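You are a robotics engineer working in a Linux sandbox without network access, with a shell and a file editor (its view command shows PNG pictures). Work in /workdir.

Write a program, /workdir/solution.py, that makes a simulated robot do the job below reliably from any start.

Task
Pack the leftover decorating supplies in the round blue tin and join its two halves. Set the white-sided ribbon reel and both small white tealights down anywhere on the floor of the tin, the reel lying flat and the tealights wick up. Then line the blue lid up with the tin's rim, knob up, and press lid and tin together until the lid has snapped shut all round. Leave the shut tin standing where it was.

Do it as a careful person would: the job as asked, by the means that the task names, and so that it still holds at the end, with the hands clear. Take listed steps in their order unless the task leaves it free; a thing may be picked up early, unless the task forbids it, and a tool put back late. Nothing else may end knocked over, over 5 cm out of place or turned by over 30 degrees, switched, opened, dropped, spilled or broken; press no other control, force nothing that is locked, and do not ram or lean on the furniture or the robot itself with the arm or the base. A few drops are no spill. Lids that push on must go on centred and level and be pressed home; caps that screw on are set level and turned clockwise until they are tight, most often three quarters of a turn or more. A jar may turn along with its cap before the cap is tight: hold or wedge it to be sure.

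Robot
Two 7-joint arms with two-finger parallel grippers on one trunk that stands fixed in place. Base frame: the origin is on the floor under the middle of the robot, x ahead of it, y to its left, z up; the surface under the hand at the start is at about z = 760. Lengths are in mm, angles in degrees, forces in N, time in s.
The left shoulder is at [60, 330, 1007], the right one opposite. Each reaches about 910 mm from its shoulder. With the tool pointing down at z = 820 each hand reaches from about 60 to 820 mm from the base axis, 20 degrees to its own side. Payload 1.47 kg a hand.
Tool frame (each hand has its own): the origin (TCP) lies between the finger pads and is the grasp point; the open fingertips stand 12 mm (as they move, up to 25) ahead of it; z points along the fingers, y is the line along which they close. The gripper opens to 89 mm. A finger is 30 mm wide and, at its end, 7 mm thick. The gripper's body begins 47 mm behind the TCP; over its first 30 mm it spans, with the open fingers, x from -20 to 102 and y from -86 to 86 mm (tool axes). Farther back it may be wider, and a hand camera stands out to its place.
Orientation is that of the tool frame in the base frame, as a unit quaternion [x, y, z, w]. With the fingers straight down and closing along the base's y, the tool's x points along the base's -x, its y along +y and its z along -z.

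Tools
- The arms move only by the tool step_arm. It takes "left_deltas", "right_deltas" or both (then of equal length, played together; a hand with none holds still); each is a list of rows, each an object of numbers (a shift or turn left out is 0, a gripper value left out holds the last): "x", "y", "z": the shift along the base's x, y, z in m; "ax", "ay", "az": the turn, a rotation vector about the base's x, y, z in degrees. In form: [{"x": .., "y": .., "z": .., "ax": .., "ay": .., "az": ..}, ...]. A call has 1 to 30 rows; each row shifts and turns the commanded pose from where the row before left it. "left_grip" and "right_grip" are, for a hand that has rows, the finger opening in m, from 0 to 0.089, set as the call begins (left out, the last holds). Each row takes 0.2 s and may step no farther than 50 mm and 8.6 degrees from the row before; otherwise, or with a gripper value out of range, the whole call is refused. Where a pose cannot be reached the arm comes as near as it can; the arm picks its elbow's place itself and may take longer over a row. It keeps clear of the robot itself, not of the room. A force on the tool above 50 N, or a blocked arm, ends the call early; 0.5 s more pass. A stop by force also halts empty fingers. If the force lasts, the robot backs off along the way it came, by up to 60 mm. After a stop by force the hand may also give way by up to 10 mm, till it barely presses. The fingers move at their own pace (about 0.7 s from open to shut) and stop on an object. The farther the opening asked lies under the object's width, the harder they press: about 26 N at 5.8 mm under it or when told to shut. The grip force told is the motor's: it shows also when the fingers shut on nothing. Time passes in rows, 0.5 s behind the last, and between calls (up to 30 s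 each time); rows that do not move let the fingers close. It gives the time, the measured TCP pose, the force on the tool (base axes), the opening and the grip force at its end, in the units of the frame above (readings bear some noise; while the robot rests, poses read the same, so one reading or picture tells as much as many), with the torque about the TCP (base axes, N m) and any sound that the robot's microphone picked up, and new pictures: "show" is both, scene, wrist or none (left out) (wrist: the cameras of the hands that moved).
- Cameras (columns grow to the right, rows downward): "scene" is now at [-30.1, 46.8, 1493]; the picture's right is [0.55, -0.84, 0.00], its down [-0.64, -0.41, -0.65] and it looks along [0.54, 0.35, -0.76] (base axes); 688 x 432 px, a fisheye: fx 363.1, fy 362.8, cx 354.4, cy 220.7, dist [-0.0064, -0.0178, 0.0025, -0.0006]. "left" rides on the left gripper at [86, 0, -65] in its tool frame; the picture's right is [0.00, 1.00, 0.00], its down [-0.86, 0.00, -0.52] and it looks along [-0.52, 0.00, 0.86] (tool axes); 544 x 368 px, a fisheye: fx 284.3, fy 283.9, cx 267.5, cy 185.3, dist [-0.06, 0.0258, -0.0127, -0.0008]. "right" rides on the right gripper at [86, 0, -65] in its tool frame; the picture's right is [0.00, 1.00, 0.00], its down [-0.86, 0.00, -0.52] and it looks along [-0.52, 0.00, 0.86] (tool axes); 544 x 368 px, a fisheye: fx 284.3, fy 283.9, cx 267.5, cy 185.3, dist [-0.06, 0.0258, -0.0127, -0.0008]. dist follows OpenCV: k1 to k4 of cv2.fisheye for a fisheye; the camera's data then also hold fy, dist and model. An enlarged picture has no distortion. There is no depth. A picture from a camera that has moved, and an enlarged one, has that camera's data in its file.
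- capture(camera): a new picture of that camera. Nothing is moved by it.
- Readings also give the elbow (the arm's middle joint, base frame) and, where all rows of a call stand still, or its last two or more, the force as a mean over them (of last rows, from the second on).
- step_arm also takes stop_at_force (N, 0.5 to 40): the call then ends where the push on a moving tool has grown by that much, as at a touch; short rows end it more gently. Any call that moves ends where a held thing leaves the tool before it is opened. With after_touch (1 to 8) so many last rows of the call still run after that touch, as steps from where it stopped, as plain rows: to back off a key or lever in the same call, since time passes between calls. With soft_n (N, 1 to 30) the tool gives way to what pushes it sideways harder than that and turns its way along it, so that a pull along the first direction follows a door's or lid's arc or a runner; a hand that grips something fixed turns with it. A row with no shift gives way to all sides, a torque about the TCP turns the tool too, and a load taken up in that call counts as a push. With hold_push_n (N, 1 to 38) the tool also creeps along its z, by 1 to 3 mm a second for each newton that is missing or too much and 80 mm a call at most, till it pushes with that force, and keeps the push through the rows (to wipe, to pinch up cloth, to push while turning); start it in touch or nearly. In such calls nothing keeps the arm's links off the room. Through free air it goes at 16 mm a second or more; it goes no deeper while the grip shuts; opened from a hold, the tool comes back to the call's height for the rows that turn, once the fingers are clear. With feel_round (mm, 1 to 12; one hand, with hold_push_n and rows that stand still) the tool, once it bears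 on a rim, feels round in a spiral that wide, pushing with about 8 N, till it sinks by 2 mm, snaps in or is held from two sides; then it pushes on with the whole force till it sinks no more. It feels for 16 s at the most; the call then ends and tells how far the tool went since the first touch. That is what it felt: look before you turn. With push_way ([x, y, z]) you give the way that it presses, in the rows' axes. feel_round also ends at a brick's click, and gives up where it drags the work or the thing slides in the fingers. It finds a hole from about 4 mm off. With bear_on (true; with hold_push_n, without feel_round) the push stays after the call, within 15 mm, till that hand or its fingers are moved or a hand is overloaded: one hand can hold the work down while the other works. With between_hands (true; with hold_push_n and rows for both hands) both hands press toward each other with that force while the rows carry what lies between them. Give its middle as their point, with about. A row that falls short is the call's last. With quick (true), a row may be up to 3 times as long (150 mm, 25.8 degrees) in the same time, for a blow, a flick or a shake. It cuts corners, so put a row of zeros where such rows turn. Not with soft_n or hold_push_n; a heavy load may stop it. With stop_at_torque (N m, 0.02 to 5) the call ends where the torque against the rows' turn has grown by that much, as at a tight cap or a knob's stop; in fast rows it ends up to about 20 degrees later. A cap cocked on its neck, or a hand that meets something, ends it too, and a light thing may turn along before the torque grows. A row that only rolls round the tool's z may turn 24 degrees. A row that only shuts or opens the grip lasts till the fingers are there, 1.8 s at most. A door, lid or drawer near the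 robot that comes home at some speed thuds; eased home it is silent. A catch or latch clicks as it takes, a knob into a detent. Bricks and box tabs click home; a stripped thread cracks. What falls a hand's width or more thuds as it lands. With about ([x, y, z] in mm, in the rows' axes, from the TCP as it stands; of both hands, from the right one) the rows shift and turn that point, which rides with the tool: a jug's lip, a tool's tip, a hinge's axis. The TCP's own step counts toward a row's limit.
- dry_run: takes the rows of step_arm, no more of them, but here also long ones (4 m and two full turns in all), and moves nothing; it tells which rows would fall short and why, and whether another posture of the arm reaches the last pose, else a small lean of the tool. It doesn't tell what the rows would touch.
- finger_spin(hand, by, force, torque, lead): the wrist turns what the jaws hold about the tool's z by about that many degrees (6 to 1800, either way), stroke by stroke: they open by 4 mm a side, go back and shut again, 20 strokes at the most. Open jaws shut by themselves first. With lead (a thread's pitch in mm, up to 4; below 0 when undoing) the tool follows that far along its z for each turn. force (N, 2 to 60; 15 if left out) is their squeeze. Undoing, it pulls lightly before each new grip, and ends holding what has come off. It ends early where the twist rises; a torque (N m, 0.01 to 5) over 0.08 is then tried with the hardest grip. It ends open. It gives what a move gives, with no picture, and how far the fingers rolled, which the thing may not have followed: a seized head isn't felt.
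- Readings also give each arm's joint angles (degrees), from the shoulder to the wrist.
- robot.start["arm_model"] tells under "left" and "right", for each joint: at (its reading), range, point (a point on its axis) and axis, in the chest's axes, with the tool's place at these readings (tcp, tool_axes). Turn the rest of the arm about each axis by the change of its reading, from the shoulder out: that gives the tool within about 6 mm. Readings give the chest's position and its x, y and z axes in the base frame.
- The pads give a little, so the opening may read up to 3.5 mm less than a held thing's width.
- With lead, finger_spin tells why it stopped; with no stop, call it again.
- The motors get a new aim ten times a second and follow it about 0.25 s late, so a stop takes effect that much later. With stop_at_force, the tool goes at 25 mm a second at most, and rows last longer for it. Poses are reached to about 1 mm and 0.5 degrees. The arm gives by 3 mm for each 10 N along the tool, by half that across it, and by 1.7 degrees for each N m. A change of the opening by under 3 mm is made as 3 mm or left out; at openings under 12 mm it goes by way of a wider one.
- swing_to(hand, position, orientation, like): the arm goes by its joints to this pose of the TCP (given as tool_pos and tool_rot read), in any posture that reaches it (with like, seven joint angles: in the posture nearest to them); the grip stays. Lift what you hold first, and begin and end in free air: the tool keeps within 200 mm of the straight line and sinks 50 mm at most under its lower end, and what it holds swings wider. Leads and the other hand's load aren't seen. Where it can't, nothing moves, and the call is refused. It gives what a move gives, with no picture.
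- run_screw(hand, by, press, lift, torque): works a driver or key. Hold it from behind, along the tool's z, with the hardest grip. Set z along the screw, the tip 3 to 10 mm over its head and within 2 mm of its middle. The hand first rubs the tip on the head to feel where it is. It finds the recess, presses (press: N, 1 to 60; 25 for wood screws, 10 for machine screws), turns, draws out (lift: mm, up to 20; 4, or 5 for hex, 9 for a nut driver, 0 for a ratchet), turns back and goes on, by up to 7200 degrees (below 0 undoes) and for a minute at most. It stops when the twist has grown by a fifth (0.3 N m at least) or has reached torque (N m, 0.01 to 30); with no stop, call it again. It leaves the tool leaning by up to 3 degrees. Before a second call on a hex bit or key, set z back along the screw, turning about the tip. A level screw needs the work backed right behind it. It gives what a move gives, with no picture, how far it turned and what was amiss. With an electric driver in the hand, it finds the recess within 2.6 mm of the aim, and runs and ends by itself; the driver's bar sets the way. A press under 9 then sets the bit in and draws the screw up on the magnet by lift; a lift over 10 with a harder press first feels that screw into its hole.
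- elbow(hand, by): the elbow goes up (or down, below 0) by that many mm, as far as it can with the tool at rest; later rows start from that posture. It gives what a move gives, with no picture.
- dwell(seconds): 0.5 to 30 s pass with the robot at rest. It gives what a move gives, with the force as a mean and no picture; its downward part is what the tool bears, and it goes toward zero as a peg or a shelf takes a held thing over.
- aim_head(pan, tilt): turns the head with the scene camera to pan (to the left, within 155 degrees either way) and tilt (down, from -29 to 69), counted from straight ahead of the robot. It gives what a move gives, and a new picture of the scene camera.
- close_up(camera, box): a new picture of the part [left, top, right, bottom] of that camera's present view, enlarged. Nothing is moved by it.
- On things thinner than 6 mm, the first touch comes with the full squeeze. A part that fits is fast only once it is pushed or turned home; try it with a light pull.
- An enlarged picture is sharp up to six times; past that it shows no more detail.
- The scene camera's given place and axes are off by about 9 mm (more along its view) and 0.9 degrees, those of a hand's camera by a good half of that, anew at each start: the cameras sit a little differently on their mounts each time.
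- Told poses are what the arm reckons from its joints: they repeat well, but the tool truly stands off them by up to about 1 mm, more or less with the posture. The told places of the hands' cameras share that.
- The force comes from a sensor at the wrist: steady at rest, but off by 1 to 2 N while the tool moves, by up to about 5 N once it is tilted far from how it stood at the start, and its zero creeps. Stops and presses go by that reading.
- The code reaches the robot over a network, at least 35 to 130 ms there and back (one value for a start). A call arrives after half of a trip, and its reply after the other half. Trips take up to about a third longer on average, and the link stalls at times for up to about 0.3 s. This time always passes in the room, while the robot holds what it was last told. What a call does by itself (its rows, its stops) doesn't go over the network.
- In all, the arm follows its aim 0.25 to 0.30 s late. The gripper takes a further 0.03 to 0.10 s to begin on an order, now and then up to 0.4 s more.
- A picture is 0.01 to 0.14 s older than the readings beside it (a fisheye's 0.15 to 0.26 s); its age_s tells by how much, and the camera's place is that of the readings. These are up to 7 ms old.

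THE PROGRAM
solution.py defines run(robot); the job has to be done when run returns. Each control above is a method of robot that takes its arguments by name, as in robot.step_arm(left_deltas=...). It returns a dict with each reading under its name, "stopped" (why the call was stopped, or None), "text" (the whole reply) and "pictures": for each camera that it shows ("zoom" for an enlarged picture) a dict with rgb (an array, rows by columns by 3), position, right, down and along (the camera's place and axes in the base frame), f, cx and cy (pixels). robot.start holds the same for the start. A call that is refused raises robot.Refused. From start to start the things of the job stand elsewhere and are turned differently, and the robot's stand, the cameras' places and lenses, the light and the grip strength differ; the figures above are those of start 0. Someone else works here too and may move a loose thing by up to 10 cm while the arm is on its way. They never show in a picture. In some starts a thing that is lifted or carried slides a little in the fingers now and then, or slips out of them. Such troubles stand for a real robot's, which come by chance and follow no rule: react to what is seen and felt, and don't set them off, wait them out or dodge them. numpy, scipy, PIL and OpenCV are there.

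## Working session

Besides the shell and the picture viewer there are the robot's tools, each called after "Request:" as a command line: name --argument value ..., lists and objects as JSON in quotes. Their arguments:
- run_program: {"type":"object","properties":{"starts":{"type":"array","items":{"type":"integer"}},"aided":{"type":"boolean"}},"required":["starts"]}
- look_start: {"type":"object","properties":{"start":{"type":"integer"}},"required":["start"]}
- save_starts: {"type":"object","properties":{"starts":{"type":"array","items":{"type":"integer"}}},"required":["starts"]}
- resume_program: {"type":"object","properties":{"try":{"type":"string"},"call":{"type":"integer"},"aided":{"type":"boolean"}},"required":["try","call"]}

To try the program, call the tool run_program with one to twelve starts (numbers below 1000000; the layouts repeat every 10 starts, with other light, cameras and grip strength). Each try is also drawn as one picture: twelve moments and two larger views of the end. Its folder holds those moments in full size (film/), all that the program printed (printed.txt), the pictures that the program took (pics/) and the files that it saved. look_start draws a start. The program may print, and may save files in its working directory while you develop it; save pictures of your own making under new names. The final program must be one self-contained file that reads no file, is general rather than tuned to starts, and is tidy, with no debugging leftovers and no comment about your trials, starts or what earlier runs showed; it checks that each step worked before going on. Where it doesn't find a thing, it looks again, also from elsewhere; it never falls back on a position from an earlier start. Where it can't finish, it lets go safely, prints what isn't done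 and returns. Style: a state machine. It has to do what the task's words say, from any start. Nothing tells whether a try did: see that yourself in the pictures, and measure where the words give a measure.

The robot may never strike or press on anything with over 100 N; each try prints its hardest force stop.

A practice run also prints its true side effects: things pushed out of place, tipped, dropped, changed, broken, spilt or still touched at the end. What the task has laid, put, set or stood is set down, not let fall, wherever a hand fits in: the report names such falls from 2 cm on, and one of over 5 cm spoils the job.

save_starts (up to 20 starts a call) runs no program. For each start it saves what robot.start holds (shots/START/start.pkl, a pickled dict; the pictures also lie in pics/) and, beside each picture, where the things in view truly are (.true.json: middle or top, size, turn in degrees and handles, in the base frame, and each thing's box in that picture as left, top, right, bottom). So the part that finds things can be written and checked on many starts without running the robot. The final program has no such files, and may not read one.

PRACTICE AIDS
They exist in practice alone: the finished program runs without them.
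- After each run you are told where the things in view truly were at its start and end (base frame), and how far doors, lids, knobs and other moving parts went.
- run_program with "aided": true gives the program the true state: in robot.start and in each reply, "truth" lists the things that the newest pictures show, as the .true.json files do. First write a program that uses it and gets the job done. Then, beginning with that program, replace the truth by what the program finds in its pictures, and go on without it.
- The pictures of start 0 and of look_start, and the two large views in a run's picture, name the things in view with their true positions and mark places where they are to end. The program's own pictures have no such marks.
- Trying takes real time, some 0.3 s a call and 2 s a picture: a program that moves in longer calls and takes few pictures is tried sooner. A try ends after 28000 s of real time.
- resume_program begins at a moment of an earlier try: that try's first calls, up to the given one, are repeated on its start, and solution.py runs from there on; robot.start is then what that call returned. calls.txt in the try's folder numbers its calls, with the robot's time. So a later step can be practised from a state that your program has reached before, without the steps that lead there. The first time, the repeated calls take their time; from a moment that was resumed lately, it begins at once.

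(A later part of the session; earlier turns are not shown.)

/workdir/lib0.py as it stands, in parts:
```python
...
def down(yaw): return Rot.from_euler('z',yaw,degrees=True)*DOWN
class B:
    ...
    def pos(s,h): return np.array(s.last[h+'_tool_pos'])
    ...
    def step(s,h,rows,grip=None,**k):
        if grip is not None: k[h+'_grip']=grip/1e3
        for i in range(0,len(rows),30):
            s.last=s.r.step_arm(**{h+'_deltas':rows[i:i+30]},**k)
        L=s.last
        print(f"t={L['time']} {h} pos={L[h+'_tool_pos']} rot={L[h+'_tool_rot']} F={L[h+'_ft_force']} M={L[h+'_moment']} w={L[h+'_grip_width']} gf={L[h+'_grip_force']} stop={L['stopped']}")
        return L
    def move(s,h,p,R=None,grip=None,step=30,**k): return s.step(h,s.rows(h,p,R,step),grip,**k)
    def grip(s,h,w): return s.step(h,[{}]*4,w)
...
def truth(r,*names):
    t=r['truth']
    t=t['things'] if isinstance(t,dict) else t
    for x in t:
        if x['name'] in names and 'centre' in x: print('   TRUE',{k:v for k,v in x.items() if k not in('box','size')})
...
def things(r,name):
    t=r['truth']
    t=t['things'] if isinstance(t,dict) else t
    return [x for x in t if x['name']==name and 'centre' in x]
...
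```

Request:
run_program --starts '[0]' --aided true

```text
start 0: the program ran to its end; ended at 153 s after 101 calls; force stops 0; side effects: craft tin/cap is still touched; picture: runs/011_start0/film.png
truly, at the start (base frame, mm): ribbon reel middle [361.0, 430.0, 771.0], turned 94.0 degrees; craft tin top [495.0, 60.0, 764.0], turned -82.0 degrees; tealight middle [534.0, 462.0, 768.0], turned -170.0 degrees; tealight middle [598.0, -88.0, 768.0], turned -87.0 degrees; craft tin middle [495.0, 60.0, 785.0], turned -82.0 degrees; lid middle [460.0, -140.0, 777.0], turned -90.0 degrees; table tripod middle [664.0, -116.0, 827.0], turned 8.0 degrees; tripod leg middle [621.0, -59.0, 786.0], turned to -0.0 degrees (shut 0.0, open 62.0); tripod leg middle [637.0, -182.0, 786.0], turned to -0.0 degrees (shut 0.0, open 62.0); tripod leg middle [736.0, -106.0, 786.0], turned to -0.0 degrees (shut 0.0, open 62.0)
truly, at the end (base frame, mm): ribbon reel middle [361.0, 430.0, 771.0], turned 94.0 degrees; craft tin top [500.0, 58.0, 764.0], turned -82.0 degrees; tealight middle [534.0, 462.0, 768.0], turned -170.0 degrees; tealight middle [598.0, -88.0, 768.0], turned -87.0 degrees; craft tin middle [500.0, 58.0, 785.0], turned -82.0 degrees; lid middle [500.0, 58.0, 814.0], turned -90.0 degrees; tripod leg middle [621.0, -59.0, 786.0], turned to -0.0 degrees (shut 0.0, open 62.0); table tripod middle [664.0, -116.0, 827.0], turned 8.0 degrees; tripod leg middle [637.0, -182.0, 786.0], turned to -0.0 degrees (shut 0.0, open 62.0); tripod leg middle [736.0, -106.0, 786.0], turned to -0.0 degrees (shut 0.0, open 62.0); tall vase middle [794.0, 98.0, 873.0], turned -90.0 degrees; medium vase middle [828.0, 188.0, 856.0], turned -90.0 degrees;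 polishing cloth middle [678.0, 483.0, 761.0], its own corners [[571.0, 580.0, 761.0], [579.0, 383.0, 761.0], [778.0, 390.0, 761.0], [770.0, 587.0, 761.0]], 100% lying open; poster board middle [936.0, -3.0, 760.0], turned -90.0 degrees
truly, parts that move: tripod leg turns from 0 (shut) to 62 (open) degrees: -0 at the start, -0 to -0 on the way, -0 at the end; tripod leg turns from 0 (shut) to 62 (open) degrees: -0 at the start, -0 to -0 on the way, -0 at the end; tripod leg turns from 0 (shut) to 62 (open) degrees: -0 at the start, -0 to -0 on the way, -0 at the end
9] F=[-0.3, -0.3, -0.3] M=[0.06, -0.05, 0.0] w=0.0 gf=20.9 stop=None
t=116.5 right pos=[498.2, 57.4, 872.7] rot=[-0.004, 1.0, -0.001, -0.001] F=[-0.3, -0.2, -0.1] M=[0.05, -0.05, 0.0] w=44.7 gf=0.1 stop=None
t=118.3 right pos=[499.2, 56.4, 845.6] rot=[0.002, 1.0, -0.002, -0.001] F=[0.1, 0.2, 0.1] M=[-0.02, 0.0, 0.01] w=44.7 gf=0.0 stop=None
t=119.2 right pos=[499.4, 57.9, 843.5] rot=[0.001, 1.0, 0.001, 0.003] F=[-0.1, -0.1, 0.1] M=[0.03, -0.02, 0.0] w=44.7 gf=0.1 stop=None
t=121.0 right pos=[499.2, 57.5, 842.8] rot=[0.002, 1.0, 0.001, 0.003] F=[-0.1, 0.0, 0.0] M=[0.03, -0.03, 0.0] w=21.2 gf=25.9 stop=None
Q [499.4, 57.3, 883.0] [0.0, -0.2, -1.1]  [[500.0, 57.0, 853.0], [499.0, 57.0, 785.0]]
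Q== released, open fingers on lid
t=126.7 right pos=[498.7, 56.5, 880.2] rot=[-0.004, 1.0, 0.003, -0.003] F=[0.1, 0.0, -0.9] M=[0.02, 0.01, 0.0] w=21.2 gf=26.3 stop=None
t=128.0 right pos=[498.7, 57.4, 865.3] rot=[0.001, 1.0, -0.002, -0.001] F=[-0.1, 0.0, -1.1] M=[0.02, -0.02, 0.0] w=21.2 gf=26.2 stop=None
t=128.8 right pos=[499.4, 57.7, 864.7] rot=[0.001, 1.0, 0.001, 0.003] F=[0.2, 0.1, -0.9] M=[0.0, 0.02, 0.02] w=21.2 gf=25.7 stop=None
Q [499.4, 57.4, 844.3] [-0.1, 0.3, 0.2]  [[499.0, 58.0, 814.0], [499.0, 57.0, 785.0]]
t=135.6 right pos=[499.4, 57.5, 844.3] rot=[0.001, 1.0, 0.001, 0.003] F=[-0.2, 0.2, 0.1] M=[-0.02, -0.04, 0.01] w=44.7 gf=0.1 stop=None
Q [499.4, 57.6, 839.3] [0.4, 0.0, 0.6]  [[499.0, 58.0, 814.0], [499.0, 57.0, 785.0]]
Q [499.5, 58.0, 839.0] [-2.79, -2.12, 7.56]  [[500.0, 58.0, 814.0], [500.0, 57.0, 785.0]]
Q [500.6, 59.5, 839.0] [-5.32, -3.71, 18.46]  [[500.0, 58.0, 814.0], [500.0, 57.0, 785.0]]
t=144.5 right pos=[499.7, 57.6, 849.1] rot=[0.001, 1.0, 0.001, -0.002] F=[-0.2, 0.1, -0.1] M=[-0.01, -0.04, 0.0] w=44.7 gf=0.1 stop=stopped in row 3 (right hand): the held thing left the tool; the commanded pose is now the measured one
t=145.4 right pos=[499.3, 57.5, 872.0] rot=[0.001, 1.0, 0.0, -0.002] F=[-0.1, -0.2, -0.1] M=[0.04, -0.03, 0.01] w=44.7 gf=0.0 stop=None
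t=147.3 right pos=[500.2, 58.7, 845.6] rot=[0.001, 1.0, -0.001, 0.004] F=[0.0, 0.0, -0.2] M=[0.02, -0.02, 0.02] w=44.7 gf=0.1 stop=None
t=148.1 right pos=[500.3, 58.6, 843.4] rot=[-0.004, 1.0, 0.001, -0.003] F=[0.4, 0.2, 0.0] M=[-0.01, 0.03, 0.01] w=44.7 gf=0.1 stop=None
t=150.0 right pos=[500.6, 57.8, 843.4] rot=[-0.004, 1.0, 0.0, -0.003] F=[0.0, -0.5, 0.2] M=[0.0, -0.01, 0.01] w=21.2 gf=25.7 stop=None
Q [500.9, 57.9, 842.9] [-5.12, -5.21, 13.89]  [[500.0, 58.0, 814.0], [500.0, 58.0, 785.0]]
```

```bash
cd /workdir && grep "^Q" runs/011_start0/printed.txt | head -40
```

```text
Q== gripped, pushed to side [0.001, 0]
Q [495.2, 60.5, 843.7] [0.3, 0.1, 0.4]  [[495.0, 60.0, 814.0], [495.0, 60.0, 785.0]]
Q [497.9, 60.2, 843.4] [-2.58, -0.27, 0.38]  [[498.0, 60.0, 814.0], [497.0, 60.0, 785.0]]
Q [498.2, 60.9, 842.1] [-6.99, -3.99, 12.54] snap [[498.0, 61.0, 813.0], [498.0, 61.0, 785.0]]
Q [498.8, 60.1, 873.7] [-0.1, 0.0, -1.2] pop [[499.0, 60.0, 844.0], [499.0, 60.0, 785.0]]
Q== gripped, pushed to side [0, -0.001]
Q [499.1, 60.5, 843.4] [-0.3, -0.5, 0.0]  [[499.0, 60.0, 814.0], [499.0, 60.0, 785.0]]
Q [498.3, 57.0, 843.3] [-0.06, 2.25, -0.61]  [[498.0, 57.0, 814.0], [498.0, 58.0, 785.0]]
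Q [498.7, 57.8, 842.3] [-5.34, -1.66, 12.56] snap [[499.0, 58.0, 813.0], [499.0, 58.0, 785.0]]
Q [498.8, 56.5, 873.0] [0.3, -0.1, -1.2] pop [[499.0, 56.0, 844.0], [499.0, 56.0, 785.0]]
Q== released, knob slowly
Q [499.3, 56.7, 843.4] [-0.5, -0.3, 0.6]  [[499.0, 57.0, 814.0], [499.0, 56.0, 785.0]]
Q [499.8, 55.7, 855.7] [-0.1, -0.2, 0.8]  [[499.0, 57.0, 814.0], [499.0, 56.0, 785.0]]
Q [499.8, 55.7, 855.7] [-1.65, -1.55, 4.61]  [[499.0, 57.0, 814.0], [499.0, 56.0, 785.0]]
Q [499.9, 55.8, 855.6] [-2.89, -2.58, 7.61]  [[499.0, 57.0, 814.0], [499.0, 56.0, 785.0]]
Q [500.0, 55.9, 855.6] [-4.52, -4.03, 11.35]  [[499.0, 57.0, 814.0], [499.0, 57.0, 785.0]]
Q [500.1, 56.0, 855.6] [-7.12, -6.31, 18.69]  [[500.0, 57.0, 814.0], [499.0, 57.0, 785.0]]
Q [499.9, 57.2, 883.1] [-0.2, 0.1, -0.9] pop [[500.0, 57.0, 855.0], [499.0, 57.0, 785.0]]
Q== released, knob, soft
Q [498.7, 57.0, 842.8] [0.6, 0.6, 0.1]  [[499.0, 57.0, 814.0], [499.0, 57.0, 785.0]]
Q [498.8, 57.5, 855.6] [-0.1, 0.0, 0.7]  [[499.0, 57.0, 814.0], [499.0, 57.0, 785.0]]
Q [498.9, 58.1, 854.2] [-0.86, 0.0, 6.9] snap [[499.0, 57.0, 813.0], [499.0, 57.0, 785.0]]
Q [498.9, 58.0, 854.2] [-1.44, -1.13, 18.2]  [[499.0, 57.0, 813.0], [499.0, 57.0, 785.0]]
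Q [499.4, 57.3, 883.0] [0.0, -0.2, -1.1]  [[500.0, 57.0, 853.0], [499.0, 57.0, 785.0]]
Q== released, open fingers on lid
Q [499.4, 57.4, 844.3] [-0.1, 0.3, 0.2]  [[499.0, 58.0, 814.0], [499.0, 57.0, 785.0]]
Q [499.4, 57.6, 839.3] [0.4, 0.0, 0.6]  [[499.0, 58.0, 814.0], [499.0, 57.0, 785.0]]
Q [499.5, 58.0, 839.0] [-2.79, -2.12, 7.56]  [[500.0, 58.0, 814.0], [500.0, 57.0, 785.0]]
Q [500.6, 59.5, 839.0] [-5.32, -3.71, 18.46]  [[500.0, 58.0, 814.0], [500.0, 57.0, 785.0]]
Q [500.9, 57.9, 842.9] [-5.12, -5.21, 13.89]  [[500.0, 58.0, 814.0], [500.0, 58.0, 785.0]]
```

```bash
cd /workdir && cp lib0.py solution.py && cat >> solution.py <<'E'
class Loud:
    def __init__(s,r): s.r=r; s.start=r.start
    def __getattr__(s,n):
        def f(**k):
            L=getattr(s.r,n)(**k)
            if L.get('heard'): print('Q  HEARD',L['heard'],L['time'])
            return L
        return f
def run(robot):
    robot=Loud(robot)
    b=B(robot); h='right'
    lid=np.array(things(robot.start,'lid')[0]['centre'][:2]); tin=np.array(things(robot.start,'craft tin')[0]['centre'][:2])
    r=robot.swing_to(hand='left',position=[330,420,1000],orientation=list(down(38).as_quat()),like=[-18,-35,0,130,0,85,-160]); b.last=r
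    R=down(0)
    def q(rows,**k):
        b.last=L=robot.step_arm(right_deltas=rows,**k)
        print('Q',L['time'],L['right_tool_pos'],np.round(L.get('right_mean force',L['right_ft_force']),1),L['right_moment'])
    def where(n): return np.array(things(robot.capture(camera=h),n)[0]['centre'][:2])
    def seat():
        tin=where('craft tin')
        b.move(h,[*tin,880],R,step=10);b.move(h,[*tin,866],R,step=5);b.move(h,[*tin,864],R,step=5)
        q([dict(z=-.001)]*30,stop_at_force=3)
    def regrip():
        print('Q regrip',b.last['time'])
        b.move(h,b.pos(h)+[0,0,30],R,step=10)
        c=where('lid'); b.move(h,[*c,872],R,grip=45); b.move(h,[*c,846],R,step=5); b.move(h,[*c,843],R,step=5); b.grip(h,0)
        print('Q lift',b.last['time'])
        b.step(h,[dict(z=.002)]*20)
    def toknob():
        b.grip(h,45); b.move(h,b.pos(h)+[0,0,27],R); b.grip(h,0)
        q([dict(z=-.001)]*30,stop_at_force=3)
    b.move(h,[*lid,880],R,grip=45); b.move(h,[*lid,830],R)
    b.move(h,[*lid,806],R,step=6)
    b.grip(h,0)
    b.move(h,[*lid,880],R,step=20)
    print('Q== released, knob, then lateral relief'); seat(); toknob()
    q([{}]*12,hold_push_n=18)
    for i in range(8): q([dict(x=-.00075,y=-.00067),{},{},{}])
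    regrip()
    print('Q== released, knob, slow unload'); seat(); toknob()
    q([{}]*12,hold_push_n=18)
    for i in range(6): q([dict(z=.002),{},{},{}])
    regrip()
    print('Q== gripped, fine steps'); seat()
    for i in range(8): q([dict(z=-.001),{},{},{}])
    b.step(h,[dict(z=.002)]*20)
    print('Q== gripped, soft'); seat()
    q([{}]*15,hold_push_n=25,soft_n=1)
    b.grip(h,45); b.move(h,b.pos(h)+[0,0,50],R,step=5)
    truth(robot.capture(camera=h),'lid')
E
```

```text
(no output)
```

Request:
run_program --starts '[0]' --aided true

```text
start 0: the program ran to its end; ended at 140 s after 77 calls; force stops 0; side effects: none; picture: runs/012_start0/film.png
truly, at the start (base frame, mm): ribbon reel middle [361.0, 430.0, 771.0], turned 94.0 degrees; craft tin top [495.0, 60.0, 764.0], turned -82.0 degrees; tealight middle [534.0, 462.0, 768.0], turned -170.0 degrees; tealight middle [598.0, -88.0, 768.0], turned -87.0 degrees; craft tin middle [495.0, 60.0, 785.0], turned -82.0 degrees; lid middle [460.0, -140.0, 777.0], turned -90.0 degrees; table tripod middle [664.0, -116.0, 827.0], turned 8.0 degrees; tripod leg middle [621.0, -59.0, 786.0], turned to -0.0 degrees (shut 0.0, open 62.0); tripod leg middle [637.0, -182.0, 786.0], turned to -0.0 degrees (shut 0.0, open 62.0); tripod leg middle [736.0, -106.0, 786.0], turned to -0.0 degrees (shut 0.0, open 62.0)
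truly, at the end (base frame, mm): ribbon reel middle [361.0, 430.0, 771.0], turned 94.0 degrees; craft tin top [494.0, 60.0, 764.0], turned -82.0 degrees; tealight middle [534.0, 462.0, 768.0], turned -170.0 degrees; tealight middle [598.0, -88.0, 768.0], turned -87.0 degrees; craft tin middle [494.0, 60.0, 785.0], turned -82.0 degrees; lid middle [494.0, 60.0, 813.0], turned -89.0 degrees; tripod leg middle [621.0, -59.0, 786.0], turned to -0.0 degrees (shut 0.0, open 62.0); table tripod middle [664.0, -116.0, 827.0], turned 8.0 degrees; tripod leg middle [637.0, -182.0, 786.0], turned to -0.0 degrees (shut 0.0, open 62.0); tripod leg middle [736.0, -106.0, 786.0], turned to -0.0 degrees (shut 0.0, open 62.0); tall vase middle [794.0, 98.0, 873.0], turned -90.0 degrees; medium vase middle [828.0, 188.0, 856.0], turned -90.0 degrees; polishing cloth middle [678.0, 483.0, 761.0], its own corners [[571.0, 580.0, 761.0], [579.0, 383.0, 761.0], [778.0, 390.0, 761.0], [770.0, 587.0, 761.0]], 100% lying open
truly, parts that move: tripod leg turns from 0 (shut) to 62 (open) degrees: -0 at the start, -0 to -0 on the way, -0 at the end; tripod leg turns from 0 (shut) to 62 (open) degrees: -0 at the start, -0 to -0 on the way, -0 at the end; tripod leg turns from 0 (shut) to 62 (open) degrees: -0 at the start, -0 to -0 on the way, -0 at the end
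right pos=[495.0, 59.8, 842.8] rot=[-0.001, 1.0, 0.003, -0.001] F=[-0.2, -0.5, 0.3] M=[-0.01, -0.04, 0.0] w=21.2 gf=25.6 stop=None
Q lift 92.8
Q  HEARD pop 97.5
t=97.5 right pos=[495.4, 60.0, 883.0] rot=[-0.001, 1.0, 0.003, -0.001] F=[-0.2, 0.2, -1.1] M=[-0.02, -0.05, -0.01] w=21.2 gf=25.3 stop=None
Q== gripped, fine steps
t=98.4 right pos=[495.1, 60.1, 880.0] rot=[0.003, 1.0, -0.003, -0.003] F=[0.2, -0.2, -0.7] M=[0.02, 0.02, 0.0] w=21.2 gf=25.8 stop=None
t=99.7 right pos=[495.4, 59.9, 865.9] rot=[-0.001, 1.0, -0.001, 0.001] F=[-0.3, -0.1, -0.8] M=[0.03, -0.05, 0.0] w=21.2 gf=26.1 stop=None
t=100.5 right pos=[494.7, 60.9, 864.5] rot=[-0.001, 1.0, -0.001, 0.001] F=[0.0, 0.2, -1.0] M=[-0.02, -0.01, -0.01] w=21.2 gf=26.3 stop=None
Q 106.1 [495.2, 60.1, 842.9] [ 0.3 -0.6  0.3] [0.06, -0.04, 0.0]
Q 107.5 [495.3, 60.1, 842.8] [-0.2 -0.8  1.9] [0.05, -0.02, 0.01]
Q 109.0 [495.3, 60.3, 842.7] [-0.2 -1.8  3.9] [0.02, -0.01, 0.01]
Q 110.5 [495.3, 60.1, 842.7] [ 0.1 -0.7  4.8] [0.0, -0.02, 0.01]
Q 112.0 [495.2, 60.1, 842.7] [ 0.  -0.7  5. ] [0.01, -0.02, 0.0]
Q  HEARD snap 113.5
Q 113.5 [495.3, 59.9, 841.5] [-1.8 -3.5  7.3] [-0.01, 0.04, 0.04]
Q 114.9 [495.4, 60.0, 841.5] [-2.5 -4.2  9.2] [-0.03, 0.06, 0.02]
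Q 116.4 [495.4, 60.0, 841.5] [-2.4 -4.1  9.3] [-0.04, 0.06, 0.03]
Q 117.8 [495.4, 60.1, 841.4] [-1.3 -3.3 10.1] [-0.08, 0.05, 0.02]
Q  HEARD pop 122.5
t=122.5 right pos=[494.3, 60.1, 874.1] rot=[-0.001, 1.0, 0.001, 0.001] F=[-0.1, -0.2, -1.2] M=[0.04, -0.02, 0.0] w=21.2 gf=25.8 stop=None
Q== gripped, soft
t=123.5 right pos=[494.0, 60.1, 880.7] rot=[-0.001, 1.0, 0.001, 0.002] F=[0.1, -0.1, -1.0] M=[0.02, 0.01, 0.0] w=21.2 gf=26.3 stop=None
t=124.7 right pos=[494.5, 60.0, 865.6] rot=[0.003, 1.0, -0.002, -0.002] F=[0.0, -0.1, -1.2] M=[0.03, -0.02, 0.0] w=21.2 gf=25.2 stop=None
t=125.6 right pos=[494.3, 60.1, 864.5] rot=[-0.001, 1.0, 0.001, 0.002] F=[-0.2, 0.0, -1.1] M=[0.01, -0.04, 0.0] w=21.2 gf=26.3 stop=None
Q 131.2 [494.0, 60.2, 842.7] [-0.4 -0.3  0.3] [0.01, -0.03, 0.0]
Q  HEARD snap 134.9
Q 134.9 [494.5, 60.1, 840.0] [-1.5 -2.  20. ] [-0.06, 0.1, -0.01]
t=136.9 right pos=[494.5, 60.1, 840.1] rot=[0.0, 1.0, 0.003, 0.005] F=[0.1, 0.0, -0.3] M=[0.01, 0.01, 0.0] w=44.7 gf=0.1 stop=None
t=139.6 right pos=[489.0, 55.3, 870.7] rot=[0.0, 1.0, -0.007, -0.011] F=[-0.2, 0.4, 0.0] M=[-0.04, -0.04, 0.01] w=44.7 gf=0.2 stop=None
   TRUE {'name': 'lid', 'centre': [494.0, 60.0, 813.0], 'yaw': -89.0, 'tilt': 0, 'foot_top_z': [796.0, 830.0], 'handles': [[494.0, 60.0, 825.0]]}
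```

```bash
cd /workdir && grep "^Q" runs/012_start0/printed.txt | head -40
```

```text
Q== released, knob, then lateral relief
Q 22.1 [494.9, 60.0, 843.7] [0.  0.  0.4] [0.01, 0.05, -0.01]
Q  HEARD snap 23.9
Q 30.7 [494.9, 60.2, 855.5] [0.1 0.2 0.4] [-0.03, 0.01, 0.0]
Q 33.8 [495.2, 60.5, 855.4] [-6.8 -6.2 16.5] [-0.19, 0.19, -0.01]
Q 35.2 [495.2, 60.5, 855.4] [-6.2 -4.5 17. ] [-0.16, 0.2, -0.02]
Q 36.7 [495.2, 60.5, 855.4] [-4.2 -2.9 16. ] [-0.11, 0.16, -0.02]
Q 38.2 [495.1, 60.4, 855.5] [-0.2  0.3 14. ] [-0.01, 0.09, -0.01]
Q 39.6 [495.1, 60.4, 855.5] [ 1.8  1.8 12.9] [-0.02, 0.03, 0.0]
Q 41.1 [495.0, 60.3, 855.5] [ 3.4  3.  11.9] [0.01, -0.01, 0.0]
Q 42.5 [494.9, 60.3, 855.5] [ 3.6  3.1 11.8] [0.0, -0.01, -0.01]
Q 44.0 [494.7, 60.1, 855.6] [ 5.2  4.3 10.9] [0.05, -0.05, 0.0]
Q 45.4 [493.8, 59.2, 855.7] [ 6.   4.8 10.7] [0.04, -0.09, 0.0]
Q regrip 45.4
Q lift 52.8
Q  HEARD pop 57.4
Q== released, knob, slow unload
Q 66.0 [494.9, 59.4, 843.3] [ 0.3  0.3 -0.1] [0.0, 0.0, 0.0]
Q  HEARD snap 67.7
Q 74.3 [494.8, 58.9, 855.5] [ 0.  -0.1  0.3] [0.03, -0.02, -0.01]
Q 77.4 [495.1, 59.2, 855.4] [-7.2 -6.2 16.5] [-0.14, 0.18, 0.0]
Q 78.8 [495.2, 59.3, 855.4] [-6.4 -5.3 14.6] [-0.15, 0.14, 0.0]
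Q 80.3 [495.3, 59.4, 855.5] [-5.  -4.  11.7] [-0.12, 0.13, 0.0]
Q 81.7 [495.3, 59.4, 855.5] [-1.9 -1.4  7.5] [-0.05, 0.07, 0.0]
Q 83.2 [495.3, 59.4, 855.5] [-0.4 -0.2  4.3] [-0.03, 0.02, 0.0]
Q 84.6 [494.9, 59.1, 855.5] [0.5 0.6 2.1] [-0.01, -0.01, 0.0]
Q 86.1 [495.2, 59.1, 856.5] [0.  0.2 0.1] [-0.02, 0.01, 0.0]
Q regrip 86.1
Q lift 92.8
Q  HEARD pop 97.5
Q== gripped, fine steps
Q 106.1 [495.2, 60.1, 842.9] [ 0.3 -0.6  0.3] [0.06, -0.04, 0.0]
Q 107.5 [495.3, 60.1, 842.8] [-0.2 -0.8  1.9] [0.05, -0.02, 0.01]
Q 109.0 [495.3, 60.3, 842.7] [-0.2 -1.8  3.9] [0.02, -0.01, 0.01]
Q 110.5 [495.3, 60.1, 842.7] [ 0.1 -0.7  4.8] [0.0, -0.02, 0.01]
Q 112.0 [495.2, 60.1, 842.7] [ 0.  -0.7  5. ] [0.01, -0.02, 0.0]
Q  HEARD snap 113.5
Q 113.5 [495.3, 59.9, 841.5] [-1.8 -3.5  7.3] [-0.01, 0.04, 0.04]
Q 114.9 [495.4, 60.0, 841.5] [-2.5 -4.2  9.2] [-0.03, 0.06, 0.02]
Q 116.4 [495.4, 60.0, 841.5] [-2.4 -4.1  9.3] [-0.04, 0.06, 0.03]
```

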